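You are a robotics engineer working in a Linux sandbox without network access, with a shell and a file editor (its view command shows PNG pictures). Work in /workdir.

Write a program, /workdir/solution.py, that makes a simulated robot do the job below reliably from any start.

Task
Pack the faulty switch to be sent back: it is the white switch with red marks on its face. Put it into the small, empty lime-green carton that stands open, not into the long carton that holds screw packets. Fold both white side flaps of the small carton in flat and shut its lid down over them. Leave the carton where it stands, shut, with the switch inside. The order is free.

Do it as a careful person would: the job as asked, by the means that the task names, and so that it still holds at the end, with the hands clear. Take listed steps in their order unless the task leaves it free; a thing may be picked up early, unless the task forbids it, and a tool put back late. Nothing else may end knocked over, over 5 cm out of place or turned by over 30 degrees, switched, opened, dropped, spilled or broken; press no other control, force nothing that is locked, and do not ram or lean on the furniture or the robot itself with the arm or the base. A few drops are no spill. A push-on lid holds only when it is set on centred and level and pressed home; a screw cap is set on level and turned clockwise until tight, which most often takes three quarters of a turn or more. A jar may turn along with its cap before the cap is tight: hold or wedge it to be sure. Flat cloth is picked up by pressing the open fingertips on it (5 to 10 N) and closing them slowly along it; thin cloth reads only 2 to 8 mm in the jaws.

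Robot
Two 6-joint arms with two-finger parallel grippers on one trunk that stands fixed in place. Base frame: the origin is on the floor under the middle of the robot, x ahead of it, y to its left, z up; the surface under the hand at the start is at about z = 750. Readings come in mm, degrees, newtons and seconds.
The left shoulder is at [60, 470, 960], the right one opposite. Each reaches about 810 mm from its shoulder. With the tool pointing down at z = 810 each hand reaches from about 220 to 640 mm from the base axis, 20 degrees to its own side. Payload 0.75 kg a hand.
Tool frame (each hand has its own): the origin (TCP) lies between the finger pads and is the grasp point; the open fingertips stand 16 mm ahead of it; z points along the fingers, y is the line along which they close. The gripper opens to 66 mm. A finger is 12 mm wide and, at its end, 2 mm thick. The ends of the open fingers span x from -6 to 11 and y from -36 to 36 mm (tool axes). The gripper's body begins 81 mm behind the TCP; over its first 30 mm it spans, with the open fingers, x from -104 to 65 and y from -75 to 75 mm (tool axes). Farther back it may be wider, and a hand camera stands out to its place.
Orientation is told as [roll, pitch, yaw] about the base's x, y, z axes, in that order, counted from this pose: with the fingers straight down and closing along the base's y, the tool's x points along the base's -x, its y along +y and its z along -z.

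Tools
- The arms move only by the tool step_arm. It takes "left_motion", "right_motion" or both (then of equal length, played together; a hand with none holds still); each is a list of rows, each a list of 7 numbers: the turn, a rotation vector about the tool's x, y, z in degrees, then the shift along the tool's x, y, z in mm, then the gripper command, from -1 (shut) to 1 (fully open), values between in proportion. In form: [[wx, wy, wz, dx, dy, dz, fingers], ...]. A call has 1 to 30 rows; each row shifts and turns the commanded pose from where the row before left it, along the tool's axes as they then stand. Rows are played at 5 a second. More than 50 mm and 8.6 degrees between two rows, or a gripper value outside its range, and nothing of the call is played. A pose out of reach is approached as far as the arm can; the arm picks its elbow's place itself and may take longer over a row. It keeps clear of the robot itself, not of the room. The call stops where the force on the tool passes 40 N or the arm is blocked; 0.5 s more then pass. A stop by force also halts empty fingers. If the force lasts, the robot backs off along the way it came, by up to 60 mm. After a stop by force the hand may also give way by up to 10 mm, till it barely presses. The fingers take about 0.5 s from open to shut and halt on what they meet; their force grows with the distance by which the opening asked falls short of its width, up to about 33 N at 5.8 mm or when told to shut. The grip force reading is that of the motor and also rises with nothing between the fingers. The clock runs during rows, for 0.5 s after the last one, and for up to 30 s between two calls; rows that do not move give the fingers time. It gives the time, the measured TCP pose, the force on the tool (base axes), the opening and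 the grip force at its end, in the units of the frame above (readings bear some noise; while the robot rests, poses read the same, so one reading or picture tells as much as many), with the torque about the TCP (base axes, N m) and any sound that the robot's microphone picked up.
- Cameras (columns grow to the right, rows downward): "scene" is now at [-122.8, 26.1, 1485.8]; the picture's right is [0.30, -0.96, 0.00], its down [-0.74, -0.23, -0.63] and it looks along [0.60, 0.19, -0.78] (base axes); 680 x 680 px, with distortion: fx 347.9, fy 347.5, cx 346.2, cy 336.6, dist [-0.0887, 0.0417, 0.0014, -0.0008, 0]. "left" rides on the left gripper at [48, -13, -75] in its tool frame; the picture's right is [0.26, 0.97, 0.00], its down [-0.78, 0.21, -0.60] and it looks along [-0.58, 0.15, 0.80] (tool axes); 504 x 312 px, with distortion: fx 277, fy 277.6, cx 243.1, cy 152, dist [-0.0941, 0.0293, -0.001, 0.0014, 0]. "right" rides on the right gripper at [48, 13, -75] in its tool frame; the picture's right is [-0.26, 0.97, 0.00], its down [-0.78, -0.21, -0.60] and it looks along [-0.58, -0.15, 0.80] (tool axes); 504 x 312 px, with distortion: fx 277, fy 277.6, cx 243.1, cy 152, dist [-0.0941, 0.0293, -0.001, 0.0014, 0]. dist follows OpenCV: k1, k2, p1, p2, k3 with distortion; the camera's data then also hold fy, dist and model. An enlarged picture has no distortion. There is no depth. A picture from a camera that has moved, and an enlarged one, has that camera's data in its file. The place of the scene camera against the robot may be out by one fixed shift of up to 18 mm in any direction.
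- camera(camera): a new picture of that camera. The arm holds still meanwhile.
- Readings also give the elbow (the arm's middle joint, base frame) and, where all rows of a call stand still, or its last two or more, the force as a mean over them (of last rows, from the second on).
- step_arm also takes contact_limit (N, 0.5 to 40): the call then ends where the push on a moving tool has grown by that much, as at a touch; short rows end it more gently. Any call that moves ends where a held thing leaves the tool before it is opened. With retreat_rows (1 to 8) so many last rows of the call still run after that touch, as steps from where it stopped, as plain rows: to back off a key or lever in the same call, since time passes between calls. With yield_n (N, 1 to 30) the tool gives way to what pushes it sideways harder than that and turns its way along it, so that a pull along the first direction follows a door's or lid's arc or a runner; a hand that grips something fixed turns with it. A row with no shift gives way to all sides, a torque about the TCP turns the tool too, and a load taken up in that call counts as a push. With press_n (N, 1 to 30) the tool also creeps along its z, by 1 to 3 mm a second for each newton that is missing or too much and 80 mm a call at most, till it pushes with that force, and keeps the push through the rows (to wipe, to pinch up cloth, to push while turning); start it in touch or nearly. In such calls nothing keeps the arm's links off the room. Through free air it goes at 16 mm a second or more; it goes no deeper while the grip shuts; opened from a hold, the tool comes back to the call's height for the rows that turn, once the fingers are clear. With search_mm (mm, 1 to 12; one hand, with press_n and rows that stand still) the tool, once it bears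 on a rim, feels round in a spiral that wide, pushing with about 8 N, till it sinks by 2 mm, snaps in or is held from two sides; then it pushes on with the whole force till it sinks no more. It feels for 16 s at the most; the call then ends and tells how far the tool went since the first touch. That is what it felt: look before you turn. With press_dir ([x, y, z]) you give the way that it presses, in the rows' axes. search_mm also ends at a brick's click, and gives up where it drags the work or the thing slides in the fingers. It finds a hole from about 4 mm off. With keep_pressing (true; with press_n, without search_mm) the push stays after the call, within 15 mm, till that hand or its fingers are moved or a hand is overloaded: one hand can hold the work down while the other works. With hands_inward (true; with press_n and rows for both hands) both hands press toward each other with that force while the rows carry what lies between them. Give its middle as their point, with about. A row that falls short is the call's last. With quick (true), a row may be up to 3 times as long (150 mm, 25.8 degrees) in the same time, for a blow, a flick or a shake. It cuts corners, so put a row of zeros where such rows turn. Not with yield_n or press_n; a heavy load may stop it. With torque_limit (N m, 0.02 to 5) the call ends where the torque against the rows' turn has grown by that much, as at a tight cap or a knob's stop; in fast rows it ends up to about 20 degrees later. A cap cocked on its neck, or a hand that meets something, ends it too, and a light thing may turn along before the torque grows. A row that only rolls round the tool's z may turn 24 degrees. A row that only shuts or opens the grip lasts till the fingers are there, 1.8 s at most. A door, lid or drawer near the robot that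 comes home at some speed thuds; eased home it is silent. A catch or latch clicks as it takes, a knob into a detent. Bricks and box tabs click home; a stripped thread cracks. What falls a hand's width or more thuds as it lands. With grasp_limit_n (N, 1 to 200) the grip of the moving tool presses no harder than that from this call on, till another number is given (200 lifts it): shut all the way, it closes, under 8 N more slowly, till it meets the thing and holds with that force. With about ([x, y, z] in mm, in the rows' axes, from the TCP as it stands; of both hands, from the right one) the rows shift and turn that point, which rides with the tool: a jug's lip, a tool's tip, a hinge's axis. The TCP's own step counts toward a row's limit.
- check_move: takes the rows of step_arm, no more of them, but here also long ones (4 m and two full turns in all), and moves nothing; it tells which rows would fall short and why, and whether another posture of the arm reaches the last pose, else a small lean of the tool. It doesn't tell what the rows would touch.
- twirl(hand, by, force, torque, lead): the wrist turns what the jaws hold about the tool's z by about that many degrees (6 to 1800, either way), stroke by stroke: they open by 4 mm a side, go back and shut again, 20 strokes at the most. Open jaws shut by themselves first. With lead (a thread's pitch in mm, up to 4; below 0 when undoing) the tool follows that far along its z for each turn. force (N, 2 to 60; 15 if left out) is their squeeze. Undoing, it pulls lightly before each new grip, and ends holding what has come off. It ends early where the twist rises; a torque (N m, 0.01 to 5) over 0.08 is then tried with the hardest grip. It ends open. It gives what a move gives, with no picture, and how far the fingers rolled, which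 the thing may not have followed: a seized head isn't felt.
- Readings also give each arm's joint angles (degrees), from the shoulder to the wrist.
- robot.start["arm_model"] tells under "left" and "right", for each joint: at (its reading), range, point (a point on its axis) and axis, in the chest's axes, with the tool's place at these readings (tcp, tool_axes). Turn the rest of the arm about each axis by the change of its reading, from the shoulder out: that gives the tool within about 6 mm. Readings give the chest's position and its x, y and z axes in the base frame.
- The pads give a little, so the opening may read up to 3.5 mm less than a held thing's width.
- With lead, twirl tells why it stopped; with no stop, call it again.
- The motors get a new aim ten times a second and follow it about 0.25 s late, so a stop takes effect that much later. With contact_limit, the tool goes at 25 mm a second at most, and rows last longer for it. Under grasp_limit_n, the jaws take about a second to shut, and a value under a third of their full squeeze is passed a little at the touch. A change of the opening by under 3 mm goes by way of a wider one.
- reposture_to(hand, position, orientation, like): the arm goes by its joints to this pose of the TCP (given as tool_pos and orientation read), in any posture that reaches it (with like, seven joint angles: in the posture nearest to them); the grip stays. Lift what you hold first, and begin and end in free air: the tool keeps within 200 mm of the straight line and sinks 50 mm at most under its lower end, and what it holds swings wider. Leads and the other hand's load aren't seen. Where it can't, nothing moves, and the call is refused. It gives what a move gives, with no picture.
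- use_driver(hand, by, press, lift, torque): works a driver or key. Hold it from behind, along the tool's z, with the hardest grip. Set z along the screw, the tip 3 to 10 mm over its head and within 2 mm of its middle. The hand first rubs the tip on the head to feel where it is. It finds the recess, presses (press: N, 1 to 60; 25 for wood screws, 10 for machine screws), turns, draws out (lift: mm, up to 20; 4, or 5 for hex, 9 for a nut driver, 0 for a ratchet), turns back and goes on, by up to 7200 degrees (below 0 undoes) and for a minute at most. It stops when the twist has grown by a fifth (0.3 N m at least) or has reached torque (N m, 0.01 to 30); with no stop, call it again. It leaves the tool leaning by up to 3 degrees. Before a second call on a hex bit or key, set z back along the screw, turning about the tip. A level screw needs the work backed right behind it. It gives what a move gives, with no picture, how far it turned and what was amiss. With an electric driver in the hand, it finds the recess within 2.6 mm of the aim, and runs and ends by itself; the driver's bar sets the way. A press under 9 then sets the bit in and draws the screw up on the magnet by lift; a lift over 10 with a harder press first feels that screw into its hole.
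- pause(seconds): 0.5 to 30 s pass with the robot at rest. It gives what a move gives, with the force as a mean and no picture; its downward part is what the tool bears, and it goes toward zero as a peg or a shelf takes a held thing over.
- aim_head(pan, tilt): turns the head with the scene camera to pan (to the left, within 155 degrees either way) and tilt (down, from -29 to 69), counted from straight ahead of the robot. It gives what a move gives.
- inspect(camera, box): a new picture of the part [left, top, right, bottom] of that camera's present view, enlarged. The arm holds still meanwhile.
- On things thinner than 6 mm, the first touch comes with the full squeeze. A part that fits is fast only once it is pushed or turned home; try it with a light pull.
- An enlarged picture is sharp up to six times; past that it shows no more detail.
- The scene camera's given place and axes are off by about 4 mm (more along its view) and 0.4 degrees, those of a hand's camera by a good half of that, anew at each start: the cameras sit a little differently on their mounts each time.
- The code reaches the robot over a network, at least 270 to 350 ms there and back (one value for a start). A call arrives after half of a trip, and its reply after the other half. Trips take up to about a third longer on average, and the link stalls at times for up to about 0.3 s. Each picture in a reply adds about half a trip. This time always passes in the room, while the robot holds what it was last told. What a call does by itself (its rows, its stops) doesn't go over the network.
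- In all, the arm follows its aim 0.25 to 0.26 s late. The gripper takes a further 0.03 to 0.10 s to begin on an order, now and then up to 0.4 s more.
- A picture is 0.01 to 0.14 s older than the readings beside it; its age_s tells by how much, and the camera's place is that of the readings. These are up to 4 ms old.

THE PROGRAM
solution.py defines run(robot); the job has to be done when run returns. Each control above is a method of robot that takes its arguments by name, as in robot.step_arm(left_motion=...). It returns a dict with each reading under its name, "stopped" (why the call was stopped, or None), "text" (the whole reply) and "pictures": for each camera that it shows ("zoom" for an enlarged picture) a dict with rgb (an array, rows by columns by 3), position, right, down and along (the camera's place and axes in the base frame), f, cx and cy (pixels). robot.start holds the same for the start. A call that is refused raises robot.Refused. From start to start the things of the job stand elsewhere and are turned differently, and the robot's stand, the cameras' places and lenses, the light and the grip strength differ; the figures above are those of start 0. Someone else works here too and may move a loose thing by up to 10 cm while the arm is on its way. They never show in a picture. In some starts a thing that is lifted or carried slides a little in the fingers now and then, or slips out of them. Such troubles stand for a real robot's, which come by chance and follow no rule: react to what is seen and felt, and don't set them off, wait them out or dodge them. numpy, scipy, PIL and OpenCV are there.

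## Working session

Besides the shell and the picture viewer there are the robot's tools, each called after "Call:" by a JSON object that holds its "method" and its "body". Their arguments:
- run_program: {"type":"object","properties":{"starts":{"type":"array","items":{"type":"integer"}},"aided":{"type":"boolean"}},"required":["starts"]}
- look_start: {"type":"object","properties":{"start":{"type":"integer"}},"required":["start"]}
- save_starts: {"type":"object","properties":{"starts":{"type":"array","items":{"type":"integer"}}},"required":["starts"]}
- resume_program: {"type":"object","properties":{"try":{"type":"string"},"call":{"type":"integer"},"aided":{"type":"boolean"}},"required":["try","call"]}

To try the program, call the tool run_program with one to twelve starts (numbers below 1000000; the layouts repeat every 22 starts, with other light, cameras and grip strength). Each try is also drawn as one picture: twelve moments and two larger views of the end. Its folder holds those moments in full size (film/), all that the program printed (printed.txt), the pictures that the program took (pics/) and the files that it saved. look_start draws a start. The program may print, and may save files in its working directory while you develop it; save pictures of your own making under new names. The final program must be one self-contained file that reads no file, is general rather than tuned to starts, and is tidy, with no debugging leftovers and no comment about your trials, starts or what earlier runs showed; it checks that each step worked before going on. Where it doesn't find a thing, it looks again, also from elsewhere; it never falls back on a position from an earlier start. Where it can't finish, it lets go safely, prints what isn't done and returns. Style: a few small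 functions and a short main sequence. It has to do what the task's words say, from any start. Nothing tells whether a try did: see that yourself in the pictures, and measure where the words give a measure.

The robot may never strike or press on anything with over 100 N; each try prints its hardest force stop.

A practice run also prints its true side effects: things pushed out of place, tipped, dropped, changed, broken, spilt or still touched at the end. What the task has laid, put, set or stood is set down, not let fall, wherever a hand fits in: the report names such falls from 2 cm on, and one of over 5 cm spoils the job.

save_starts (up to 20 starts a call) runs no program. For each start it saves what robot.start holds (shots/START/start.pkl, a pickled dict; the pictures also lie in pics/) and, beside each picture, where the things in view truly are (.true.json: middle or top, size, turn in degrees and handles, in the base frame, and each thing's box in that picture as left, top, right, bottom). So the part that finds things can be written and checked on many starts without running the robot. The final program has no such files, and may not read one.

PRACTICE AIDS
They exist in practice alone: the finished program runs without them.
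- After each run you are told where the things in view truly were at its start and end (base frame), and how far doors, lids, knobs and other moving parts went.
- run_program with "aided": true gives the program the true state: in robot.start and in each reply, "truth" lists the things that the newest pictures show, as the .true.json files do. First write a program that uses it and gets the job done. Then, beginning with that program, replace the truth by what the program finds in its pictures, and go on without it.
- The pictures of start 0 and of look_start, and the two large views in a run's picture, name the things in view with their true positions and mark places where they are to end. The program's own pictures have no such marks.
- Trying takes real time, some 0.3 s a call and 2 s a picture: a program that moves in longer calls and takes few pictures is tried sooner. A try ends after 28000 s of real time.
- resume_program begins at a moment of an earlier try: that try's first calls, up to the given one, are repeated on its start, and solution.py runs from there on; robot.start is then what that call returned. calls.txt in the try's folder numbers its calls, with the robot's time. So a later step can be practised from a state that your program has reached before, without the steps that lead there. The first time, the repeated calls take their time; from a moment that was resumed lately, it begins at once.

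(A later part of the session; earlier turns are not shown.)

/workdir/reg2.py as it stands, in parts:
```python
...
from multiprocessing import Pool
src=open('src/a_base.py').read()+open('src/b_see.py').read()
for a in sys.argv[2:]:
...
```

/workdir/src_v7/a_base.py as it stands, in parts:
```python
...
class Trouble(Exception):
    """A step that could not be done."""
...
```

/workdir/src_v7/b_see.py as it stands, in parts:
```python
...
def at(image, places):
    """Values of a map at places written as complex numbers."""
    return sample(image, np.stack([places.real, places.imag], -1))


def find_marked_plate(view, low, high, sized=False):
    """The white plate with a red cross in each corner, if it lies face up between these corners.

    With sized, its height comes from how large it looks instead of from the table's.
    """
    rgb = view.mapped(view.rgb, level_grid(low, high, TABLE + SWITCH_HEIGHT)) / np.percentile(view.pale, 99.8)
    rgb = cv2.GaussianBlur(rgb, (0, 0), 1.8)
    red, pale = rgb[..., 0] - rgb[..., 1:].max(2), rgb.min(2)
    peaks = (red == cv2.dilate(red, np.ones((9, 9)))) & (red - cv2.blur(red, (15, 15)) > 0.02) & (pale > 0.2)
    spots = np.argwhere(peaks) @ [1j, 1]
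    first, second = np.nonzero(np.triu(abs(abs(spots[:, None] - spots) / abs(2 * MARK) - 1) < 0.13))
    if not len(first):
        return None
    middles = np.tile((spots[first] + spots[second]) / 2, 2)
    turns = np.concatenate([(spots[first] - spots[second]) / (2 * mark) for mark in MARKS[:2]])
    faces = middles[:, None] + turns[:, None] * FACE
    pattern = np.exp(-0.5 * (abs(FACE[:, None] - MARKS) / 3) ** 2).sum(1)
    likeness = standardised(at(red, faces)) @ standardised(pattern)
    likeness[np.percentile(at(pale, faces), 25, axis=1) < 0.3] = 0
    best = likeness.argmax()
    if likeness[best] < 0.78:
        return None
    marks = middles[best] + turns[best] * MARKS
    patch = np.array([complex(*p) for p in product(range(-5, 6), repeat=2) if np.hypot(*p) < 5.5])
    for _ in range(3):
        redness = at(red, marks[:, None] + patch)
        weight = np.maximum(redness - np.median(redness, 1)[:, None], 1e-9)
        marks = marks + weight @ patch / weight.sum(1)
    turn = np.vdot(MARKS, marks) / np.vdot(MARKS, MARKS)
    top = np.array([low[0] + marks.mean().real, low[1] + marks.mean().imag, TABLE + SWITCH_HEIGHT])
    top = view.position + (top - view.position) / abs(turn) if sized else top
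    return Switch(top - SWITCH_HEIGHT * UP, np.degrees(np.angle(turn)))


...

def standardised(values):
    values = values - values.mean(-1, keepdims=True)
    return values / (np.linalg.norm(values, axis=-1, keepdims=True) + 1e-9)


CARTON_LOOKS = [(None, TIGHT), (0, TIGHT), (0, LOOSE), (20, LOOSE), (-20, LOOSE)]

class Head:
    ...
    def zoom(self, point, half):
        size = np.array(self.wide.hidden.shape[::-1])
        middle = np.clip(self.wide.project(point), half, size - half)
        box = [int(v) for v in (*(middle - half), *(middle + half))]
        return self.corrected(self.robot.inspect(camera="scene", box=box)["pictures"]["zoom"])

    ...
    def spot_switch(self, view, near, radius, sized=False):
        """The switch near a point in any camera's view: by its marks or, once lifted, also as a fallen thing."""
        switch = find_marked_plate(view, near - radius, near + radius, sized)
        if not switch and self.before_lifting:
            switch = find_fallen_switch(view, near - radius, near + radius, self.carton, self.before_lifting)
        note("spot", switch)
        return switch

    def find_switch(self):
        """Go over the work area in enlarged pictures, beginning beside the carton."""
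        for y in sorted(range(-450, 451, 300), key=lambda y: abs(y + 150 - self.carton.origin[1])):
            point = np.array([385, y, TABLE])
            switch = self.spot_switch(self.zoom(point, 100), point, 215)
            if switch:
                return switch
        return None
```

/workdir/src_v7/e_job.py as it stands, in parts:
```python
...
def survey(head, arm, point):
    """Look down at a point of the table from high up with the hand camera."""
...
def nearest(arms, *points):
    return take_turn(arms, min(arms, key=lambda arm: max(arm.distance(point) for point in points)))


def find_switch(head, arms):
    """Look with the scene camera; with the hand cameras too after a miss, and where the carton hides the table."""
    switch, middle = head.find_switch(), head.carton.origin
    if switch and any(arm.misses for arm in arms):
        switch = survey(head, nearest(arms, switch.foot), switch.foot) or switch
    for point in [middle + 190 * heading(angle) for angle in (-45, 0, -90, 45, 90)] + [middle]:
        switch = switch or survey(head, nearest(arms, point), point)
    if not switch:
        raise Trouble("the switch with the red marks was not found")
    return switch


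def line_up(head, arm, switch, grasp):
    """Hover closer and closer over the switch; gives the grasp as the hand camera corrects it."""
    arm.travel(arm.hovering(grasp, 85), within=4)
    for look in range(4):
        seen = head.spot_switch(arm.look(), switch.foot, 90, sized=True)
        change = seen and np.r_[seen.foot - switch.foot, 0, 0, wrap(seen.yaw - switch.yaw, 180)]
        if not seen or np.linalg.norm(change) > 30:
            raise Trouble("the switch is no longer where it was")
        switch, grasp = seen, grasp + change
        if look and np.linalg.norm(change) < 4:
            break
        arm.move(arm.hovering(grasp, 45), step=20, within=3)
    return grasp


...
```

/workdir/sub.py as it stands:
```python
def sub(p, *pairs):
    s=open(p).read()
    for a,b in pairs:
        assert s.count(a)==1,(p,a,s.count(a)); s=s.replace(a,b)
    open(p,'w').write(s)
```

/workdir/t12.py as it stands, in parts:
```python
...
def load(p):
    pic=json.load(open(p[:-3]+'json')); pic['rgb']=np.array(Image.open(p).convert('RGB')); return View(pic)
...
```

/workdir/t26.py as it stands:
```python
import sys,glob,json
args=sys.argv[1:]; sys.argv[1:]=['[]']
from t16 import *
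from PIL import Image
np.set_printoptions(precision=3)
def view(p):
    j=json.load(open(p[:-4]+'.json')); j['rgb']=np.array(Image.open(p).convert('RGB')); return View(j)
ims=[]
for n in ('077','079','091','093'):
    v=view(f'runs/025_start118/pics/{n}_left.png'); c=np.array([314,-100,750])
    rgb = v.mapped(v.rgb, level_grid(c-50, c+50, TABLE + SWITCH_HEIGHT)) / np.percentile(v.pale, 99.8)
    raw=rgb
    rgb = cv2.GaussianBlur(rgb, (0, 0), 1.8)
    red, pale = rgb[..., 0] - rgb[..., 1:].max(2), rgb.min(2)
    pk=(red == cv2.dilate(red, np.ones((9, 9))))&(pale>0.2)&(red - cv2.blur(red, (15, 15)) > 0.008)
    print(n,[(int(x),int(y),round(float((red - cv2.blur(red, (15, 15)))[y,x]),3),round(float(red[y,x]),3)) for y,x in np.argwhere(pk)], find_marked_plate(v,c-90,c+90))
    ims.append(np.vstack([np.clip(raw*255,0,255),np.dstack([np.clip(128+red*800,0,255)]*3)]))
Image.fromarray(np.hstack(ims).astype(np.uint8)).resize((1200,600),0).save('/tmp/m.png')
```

```bash
cd /workdir && cp -r src src_v8 && python3 - <<'EOF'
from sub import sub
sub('src/b_see.py',
("""    likeness = standardised(at(red, faces)) @ standardised(pattern)
    likeness[np.percentile(at(pale, faces), 25, axis=1) < 0.3] = 0
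""","""    likeness = standardised(above_median(at(red, faces)) ** 0.7) @ standardised(pattern)
    likeness[np.percentile(at(pale, faces), 25, axis=1) < 0.3] = 0
    likeness[np.median(at(pale / (rgb.max(2) + 0.03), faces), axis=1) < 0.74] = 0
"""),
("""        redness = at(red, marks[:, None] + patch)
        weight = np.maximum(redness - np.median(redness, 1)[:, None], 1e-9)
""","""        weight = above_median(at(red, marks[:, None] + patch))
"""),
("""def standardised(values):
    values = values - values.mean(-1, keepdims=True)
    return values / (np.linalg.norm(values, axis=-1, keepdims=True) + 1e-9)


""",""),
("""def find_marked_plate(""","""def above_median(rows):
    return np.maximum(rows - np.median(rows, axis=1, keepdims=True), 1e-9)


def standardised(values):
    values = values - values.mean(-1, keepdims=True)
    return values / (np.linalg.norm(values, axis=-1, keepdims=True) + 1e-9)


def find_marked_plate("""),
("""            if switch:
                return switch
        return None
""","""            if switch:
                return self.spot_switch(self.zoom(switch.foot, 70), switch.foot, 90) or switch
        return None
"""))
sub('src/e_job.py',
("""    if switch and any(arm.misses for arm in arms):
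        switch = survey(head, nearest(arms, switch.foot), switch.foot) or switch
""","""    if switch and not any(arm.misses for arm in arms):
        return switch
"""),
("""        raise Trouble("the switch with the red marks was not found")
    return switch
""","""        raise Trouble("the switch with the red marks was not found")
    return survey(head, nearest(arms, switch.foot), switch.foot) or switch
"""))
EOF
python3 t26.py | sed 's/\[(.*)\] //' ; ./lg.sh runs/025_start128 | head -80
```

```text
077 Switch(foot=array([ 314.084, -105.017,  750.   ]), yaw=np.float64(-165.69829484522162))
079 Switch(foot=array([ 313.316, -103.688,  750.   ]), yaw=np.float64(-165.8474107199191))
091 Switch(foot=array([ 313.721, -105.152,  750.   ]), yaw=np.float64(-165.89533152609545))
093 Switch(foot=array([ 313.73 , -103.928,  750.   ]), yaw=np.float64(-165.75673297683497))
== runs/025_start128
fit 1 271.0215944830305 [346.2 132.1 759.5] 132.7 [130. 130. 130.] 
fit 2 167.366974737605 [346.4 131.3 758.5] 132.8 [129.9 130.2 129.9] 
fit 3 160.74620826696918 [354.6 117.5 744. ] 129.2 [130.1 130.2 130. ] 
sight right [ 8.6 10.6  3.4] 
fit 4 137.53264739710136 [350.6 112.4 745.9] 129.5 [130.  130.2 129.9] 
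sight right [ 6.1 11.8  3.3] 
fit 5 72.69247871839988 [336.4  94.3 766.1] 133.3 [129.9 130.2 129.9] 
sight right [ -7.3  44.  -24.8] 
fit 6 181.64917255112056 [346.3 131.2 750. ] 132.8 [129.8 130.3 129.9] 
fit 7 244.77897170197247 [337.1 134.1 745.6] 132.2 [129.8 130.5 130. ] 
sight left [ 5.2  4.9 -0.1] 
fit 8 176.0976878017944 [334.3 130.9 745. ] 132.0 [129.9 130.4 129.9] 
sight left [4.8 2.7 1.5] 
fit 9 189.02187529067214 [333.1 128.  743.3] 132.3 [129.8 130.4 129.9] 
sight left [6.5 3.7 5.1] 
fit 10 188.95869609229044 [346.3 131.1 750. ] 132.8 [129.7 130.4 129.9] 
spot [ 282.8 -222.7  750. ] -76.5
routes (np.float64(169.3), 'right', array([ 282., -223.,  754.,   -4.,   -1.,  104.]), array([ 278., -125.,  756.,   -2.,   10.,    0.]))
spot [ 281.2 -218.   750.5] -76.0
spot [ 281.7 -217.4  751.1] -75.8
fit 11 191.85630316248944 [346.3 131.1 750. ] 132.8 [129.6 130.5 129.9] 
spot [ 276.7 -128.7  750. ] -0.2
fit 12 191.71691179032126 [346.4 131.  750. ] 132.7 [129.5 130.5 129.9] 
routes (np.float64(91.9), 'left', array([ 278., -131.,  754.,   10.,  -12.,   -0.]), array([ 346.,  131.,  755.,   -8.,   -6., -137.])) (np.float64(173.0), 'right', array
spot [ 283.5 -128.8  753.6] 179.2
spot [ 282.4 -129.3  754. ] -0.9
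fit 13 184.3563308525865 [346.4 131.  750. ] 132.7 [129.5 130.6 129.9] 
trouble the left arm was stopped in row 5 (left hand): the held thing left the tool; the commanded pose is now the measured one
fit 14 193.3684360900163 [346.4 131.  750. ] 132.7 [129.4 130.6 129.9] 
fallen 0
spot None
fallen 83
spot [337.8 140.9 750. ] 0
fit 15 195.51880801657498 [346.4 130.9 750. ] 132.7 [129.3 130.6 129.9] 
fit 16 197.73334308845295 [346.5 130.9 750. ] 132.7 [129.2 130.7 129.9] 
fit 17 185.87196821940472 [346.9 130.8 749.9] 132.5 [  0.1 130.7 130.2] 
fit 18 187.17105702682233 [346.9 130.8 749.9] 132.5 [  0.1 130.8 130.4] 
fit 19 187.5096184535616 [346.9 130.8 749.9] 132.5 [  0.1 130.8 130.5] 
fit 20 198.9195255757781 [347.4 130.  750.2] 132.5 [  0.1  -0.  130.7] 
fit 21 193.45794790254365 [347.4 130.  750.1] 132.5 [  0.1  -0.  130.9] 
fit 22 12.009726729120437 [347.1 129.8 750. ] 132.2 [ -0.   -0.  130.9] 
fit 23 -10.387493847210013 [348.4 131.6 750. ] 132.8 [  0.    0.  130.9] 
fit 24 109.43139723427797 [347.6 129.6 749.9] 132.4 [-0.   0.  -0.1] 
play l 177.4 play<travel [ 370  147  915   -8   -7 -138] err  Fz -7.8 gap 0.0 stopped in row 5 (left hand): the held thing left the tool; the commanded pose is now the measured one thud 
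trouble the left arm was stopped in row 5 (left hand): the held thing left the tool; the commanded pose is now the measured one
play l 325.0 travel<park [ 349  470 1062    1   -2    0] err [-1.4  0.1  2. ] Fz -8.3 gap 0.0   
```

```bash
cd /workdir && grep -n -A32 "spot \[ 283.5" runs/025_start128/log.txt | cut -c1-170; cat runs/025_start128/printed.txt | tail -20 | cut -c1-400; ls runs/025_start128; echo; for d in runs/02[2-5]_*; do echo $d $(grep "^grip . .* grip<pick_up" $d/log.txt | sed 's/grip<pick_up<pack_switch//; s/grip<pick_up//; s/err.*gap/gap/; s/^grip//' | cut -c1-70); done
```

```text
66:spot [ 283.5 -128.8  753.6] 179.2
67-play l 154.2 line_up<pick_up [ 271 -121  799   10  -12   -1] err [ 1.1  0.4 -1.1] Fz 2.3 gap 46.0   
68-spot [ 282.4 -129.3  754. ] -0.9
69-play l 156.3 pick_up<pack_switch [ 281 -127  772   10  -12   -1] err [-0.6  1.2 -0.5] Fz 2.0 gap 46.0   
70-play l 157.5 press<pick_up [ 286 -133  767   11  -13   -1] err [ 2.1 -2.   1.9] Fz 4.2 gap 46.0   
71-play l 158.6 press<pick_up [ 285 -134  765   11  -14   -1] err [ 1.2 -2.5  2.4] Fz 3.7 gap 46.0   
72-play l 159.7 press<pick_up [ 284 -131  761   10  -13   -1] err [-0.2  0.5  1. ] Fz 3.1 gap 46.0   
73-play l 160.8 press<pick_up [ 284 -133  762   10  -13   -1] err [ 0.3 -1.3  3.8] Fz 4.7 gap 46.0   
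74-play l 161.8 press<pick_up [ 285 -135  762   11  -14   -1] err [ 0.8 -3.5  6.3] Fz 7.6 gap 46.2   
75-play l 163.0 press<pick_up [ 285 -135  762   11  -14   -1] err [ 0.7 -3.5  8.8] Fz 12.1 gap 46.5   
76-play l 164.2 press<pick_up [ 285 -135  763   10  -14   -1] err [ 0.1 -0.3 -0.3] Fz 0.9 gap 46.0   
77-grip l 166.0 pick_up<pack_switch [ 285 -136  765   11  -14   -1] err  Fz 0.0 gap 25.5   
78-play l 169.2 rise<travel [246 -84 953  10 -12   0] err [ -0.8   0.8 -17. ] Fz -7.9 gap 25.2   
79-play l 174.4 travel<carry [ 376  153  974   -7   -7 -137] err [ 1.1 -2.5  3.6] Fz 0.7 gap 25.2   
80-fit 13 184.3563308525865 [346.4 131.  750. ] 132.7 [129.5 130.6 129.9] [183. 179. 184.]
81-play l 177.4 play<travel [ 370  147  915   -8   -7 -138] err  Fz -7.8 gap 0.0 stopped in row 5 (left hand): the held thing left the tool; the commanded pose is now the
82-trouble the left arm was stopped in row 5 (left hand): the held thing left the tool; the commanded pose is now the measured one
83-play l 179.0 rise<travel [ 377  155  981   -7   -8 -137] err [-0.4  0.6 11.3] Fz -9.2 gap 0.0   
84-play l 184.1 travel<park [ 348  471 1067    1   -1    0] err [-2.1  1.1  7. ] Fz 0.8 gap 0.0   
85-fit 14 193.3684360900163 [346.4 131.  750. ] 132.7 [129.4 130.6 129.9] [182. 181. 193.]
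86-fallen 0
87-spot None
88-fallen 83
89-spot [337.8 140.9 750. ] 0
90-fit 15 195.51880801657498 [346.4 130.9 750. ] 132.7 [129.3 130.6 129.9] [180. 121. 106. 142. 187. 103. 186. 196. 126. 125. 110.  96. 144. 130. 187. 187. 104. 185.]
91-play r 195.4 travel<fold [464  -6 898  -4  13 -48] err [-2.1  3.1  2. ] Fz 1.1 gap 0.0   
92-play r 196.7 travel<fold [464  -6 896  -4  13 -47] err [-1.5  2.7 -0.7] Fz 3.9 gap 0.0   
93-play r 198.1 travel<fold [462  -9 896  -5  13 -47] err [-4.3 -0.1 -1. ] Fz -4.4 gap 0.0   
94-play r 199.3 travel<fold [464  -9 896  -5  13 -47] err [-1.6  0.3 -0.2] Fz 0.9 gap 0.0   
95-fit 16 197.73334308845295 [346.5 130.9 750. ] 132.7 [129.2 130.7 129.9] [182. 179. 198.]
96-play r 202.6 fold<persist [463   9 837  -4  12 -47] err [3.8 3.8 5.2] Fz 0.7 gap 0.0   
97-play r 204.7 fold<persist [442  20 840  -6  12 -47] err [-1.2 -2.1 -9. ] Fz -6.2 gap 0.0   
98-play r 206.6 fold<persist [429  39 858  -4  14 -47] err [ 1.6 -0.  -7.5] Fz -1.5 gap 0.0   
Setback: the left arm was stopped in row 5 (left hand): the held thing left the tool; the commanded pose is now the measured one
Done: the switch is in the carton, with the flaps folded in and the lid shut.
calls.txt
film
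film.png
fit01.png
fit02.png
fit03.png
fit04.png
fit05.png
fit06.png
fit07.png
fit08.png
fit09.png
fit10.png
fit11.png
fit12.png
fit13.png
fit14.png
fit15.png
fit16.png
fit17.png
fit18.png
fit19.png
fit20.png
fit21.png
fit22.png
fit23.png
fit24.png
log.txt
pics
printed.txt
solution.py

runs/022_start88
runs/022_start89
runs/022_start90
runs/022_start91
runs/022_start92
runs/022_start93
runs/022_start94
runs/022_start95
runs/023_start100
runs/023_start101
runs/023_start102
runs/023_start96
runs/023_start97
runs/023_start98
runs/023_start99
runs/024_start103
runs/024_start104
runs/024_start105
runs/024_start106
runs/024_start107
runs/024_start108
runs/024_start109
runs/025_start113
runs/025_start117
runs/025_start118
runs/025_start128
```

```bash
cd /workdir && for d in runs/02[2-5]_*; do grep "^grip . .* pick_up" $d/log.txt | sed 's/pick_up<pack_switch//; s/err.*gap/gap/; s/^grip//' | sed "s|^|${d#runs/} |" | cut -c1-90; done; ls runs/025_start128/pics | tr '\n' ' '
```

```text
022_start88  l 66.3  [288 -89 755  -1  -5  74] gap 25.9   
022_start89  r 63.0  [ 428 -182  753   -3    5  -64] gap 23.6   
022_start90  r 55.7  [ 256 -492  760   -4    3  -31] gap 25.9   
022_start91  r 64.2  [ 372 -248  749   -1    0   74] gap 23.4   
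022_start92  r 59.7  [ 354 -215  753   10   -1   -9] gap 24.3   
022_start93  r 60.6  [ 323 -299  754    4    9 -116] gap 25.0   
022_start94  r 76.2  [422 -43 759 -10  16  82] gap 25.8   
022_start95  r 63.8  [ 407 -202  752    0    0  -37] gap 23.5   
023_start100  r 87.7  [ 368 -431  755   -1    0  -10] gap 23.8   
023_start101  r 131.8  [ 455 -365  754   13    7   29] gap 24.5   
023_start102  r 105.7  [ 438 -154  756    0    0   12] gap 23.7   
023_start102  l 172.4  [270  -1 754   0   0 -91] gap 23.5   
023_start96  r 88.8  [ 396 -163  751    0   -1   27] gap 23.5   
023_start96  l 153.7  [ 309 -105  765   31   -3    1] gap 25.8   
023_start97  l 101.6  [383  75 752   3  25 -97] gap 25.8   
023_start98  r 89.5  [ 443 -204  752    0    5   82] gap 23.8   
023_start99  r 81.7  [ 364 -452  751   -1    0   13] gap 23.6   
024_start103  r 86.2  [ 382 -186  755   -1    0   69] gap 23.7   
024_start104  r 86.3  [368 -94 756   5   9  56] gap 24.3   
024_start104  l 151.7  [289 -99 750   5  -9 -59] gap 24.3   
024_start105  r 78.1  [ 342 -463  753    0    0   74] gap 24.0   
024_start106  r 89.4  [ 285 -229  751    0    0  104] gap 24.1   
024_start106  l 164.8  [ 299 -159  759   26  -16  -30] gap 26.1   
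024_start107  r 76.2  [ 474 -350  749   -5   -3   40] gap 23.7   
024_start108  r 81.4  [ 375 -166  757    4   19 -102] gap 25.1   
024_start109  r 101.6  [ 287 -280  754   -6   19  111] gap 25.8   
025_start113  r 78.2  [ 363 -237  749    0    0   75] gap 23.7   
025_start117  r 78.3  [ 391 -203  751    0    0  -37] gap 23.7   
025_start118  r 85.8  [ 390 -170  751    0    0   26] gap 23.6   
025_start128  r 87.9  [ 280 -218  755   -4   -1  104] gap 24.0   
025_start128  l 166.0  [ 285 -136  765   11  -14   -1] gap 25.5   
000_left.json 000_left.png 000_right.json 000_right.png 000_scene.json 000_scene.png 005_scene.json 005_scene.png 006_zoom.json 006_zoom.png 009_right.json 009_right.png 011_right.json 011_right.png 014_right.json 014_right.png 017_zoom.json 017_zoom.png 019_left.json 019_left.png 022_left.json 022_left.png 024_left.json 024_left.png 027_zoom.json 027_zoom.png 028_zoom.json 028_zoom.png 032_right.json 032_right.png 034_right.json 034_right.png 049_zoom.json 049_zoom.png 067_right.json 067_right.png 071_zoom.json 071_zoom.png 075_left.json 075_left.png 077_left.json 077_left.png 091_zoom.json 091_zoom.png 096_zoom.json 096_zoom.png 097_zoom.json 097_zoom.png 098_zoom.json 098_zoom.png 099_zoom.json 099_zoom.png 105_zoom.json 105_zoom.png 127_zoom.json 127_zoom.png 128_zoom.json 128_zoom.png 132_zoom.json 132_zoom.png 152_zoom.json 152_zoom.png 153_zoom.json 153_zoom.png 158_zoom.json 158_zoom.png 160_scene.json 160_scene.png 183_zoom.json 183_zoom.png 
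```

```bash
cd /workdir; python3 - <<'EOF'
import json
j=json.load(open('/workdir/shots/18/pics/000_scene.true.json')) if __import__('os').path.exists('/workdir/shots/18/pics/000_scene.true.json') else None
print(json.dumps(j)[:2500])
EOF
```

```text
{"time_s": 0.0, "things": [{"name": "red-crossed returned switch", "centre": [273.0, -228.0, 758.0], "size": [58.0, 27.0, 17.0], "yaw": 103.0, "tilt": 0, "foot_top_z": [750.0, 767.0], "box": [430, 365, 458, 381]}, {"name": "small lime carton", "centre": [338.0, 123.0, 782.0], "size": [200.0, 125.0, 65.0], "yaw": 133.0, "tilt": 0, "foot_top_z": [750.0, 815.0], "box": [239, 299, 341, 395]}, {"name": "small lime carton left flap", "centre": [414.0, 30.0, 838.0], "handles": [[426.0, 9.0, 866.0]], "moves": "turns", "axis": [0.74, 0.68, 0.0], "pivot": [405.0, 50.0, 813.0], "now": 130.0, "shut_open": [0.0, 175.0], "box": [308, 284, 354, 329]}, {"name": "small lime carton right flap", "centre": [252.0, 207.0, 838.0], "handles": [[232.0, 220.0, 866.0]], "moves": "turns", "axis": [-0.74, -0.68, 0.0], "pivot": [271.0, 196.0, 813.0], "now": 130.0, "shut_open": [0.0, 175.0], "box": [224, 345, 272, 380]}, {"name": "small lime carton lid", "centre": [260.0, 51.0, 870.0], "handles": [[233.0, 26.0, 911.0]], "moves": "turns", "axis": [0.68, -0.74, 0.0], "pivot": [292.0, 81.0, 816.0], "now": 130.2, "shut_open": [0.0, 170.0], "box": [272, 317, 369, 386]}, {"name": "blue bottle cap", "centre": [298.0, 310.0, 758.0], "size": [35.0, 34.0, 16.0], "yaw": -90.0, "tilt": 0, "foot_top_z": [750.0, 766.0], "box": [206, 357, 222, 372]}, {"name": "green card scrap", "centre": [510.0, -16.0, 753.0], "corners": [[539.0, -32.0, 752.0], [504.0, 16.0, 754.0], [481.0, 0.0, 753.0], [516.0, -49.0, 753.0]], "top_z": 755.0, "own_corners": [[481.0, 0.0, 753.0], [516.0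, -49.0, 753.0], [539.0, -32.0, 752.0], [504.0, 16.0, 754.0]], "lies_open": 1.0, "box": [346, 290, 363, 302]}, {"name": "piano switch rocker", "centre": [273.0, -228.0, 769.0], "handles": [[271.0, -220.0, 771.0]], "moves": "turns", "axis": [-0.97, -0.23, 0.0], "pivot": [273.0, -228.0, 767.0], "now": 0.0, "shut_open": [0.0, 10.0], "box": [438, 367, 451, 376]}, {"name": "clear wrapper", "centre": [534.0, -125.0, 754.0], "corners": [[580.0, -83.0, 752.0], [510.0, -67.0, 755.0], [485.0, -164.0, 752.0], [563.0, -182.0, 752.0]], "top_z": 766.0, "own_corners": [[563.0, -182.0, 752.0], [580.0, -83.0, 752.0], [510.0, -67.0, 755.0], [485.0, -164.0, 752.0]], "lies_open": 0.98, "box": [372, 281, 410, 304]}, {"name": "clear wrapper", "centre": [549.0, 264.0, 756.0], "corners": [[607.0, 289.0, 760.0], [502.0, 307.0, 753.0], [491.0, 238.0, 756.0], [597.0, 223.0, 753.0]], "top_z": 764.0, "own_corners": [[491.0, 238.0, 756.0], [597.0, 223.0, 753.0], [6
```

```bash
cd /workdir && python3 - <<'EOF'
from sub import sub
sub('src/e_job.py',
("""    \"\"\"Hover closer and closer over the switch; gives the grasp as the hand camera corrects it.\"\"\"
""","""    \"\"\"Hover closer and closer over the switch; gives the grasp as the hand camera corrects it.

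    Where the close view has failed twice, the look from higher up just before has to do.
    \"\"\"
"""),
("""        change = seen and np.r_""","""        if not seen and arm.misses > 2:
            break
        change = seen and np.r_"""))
EOF
./build.sh
```

```text
(no output)
```

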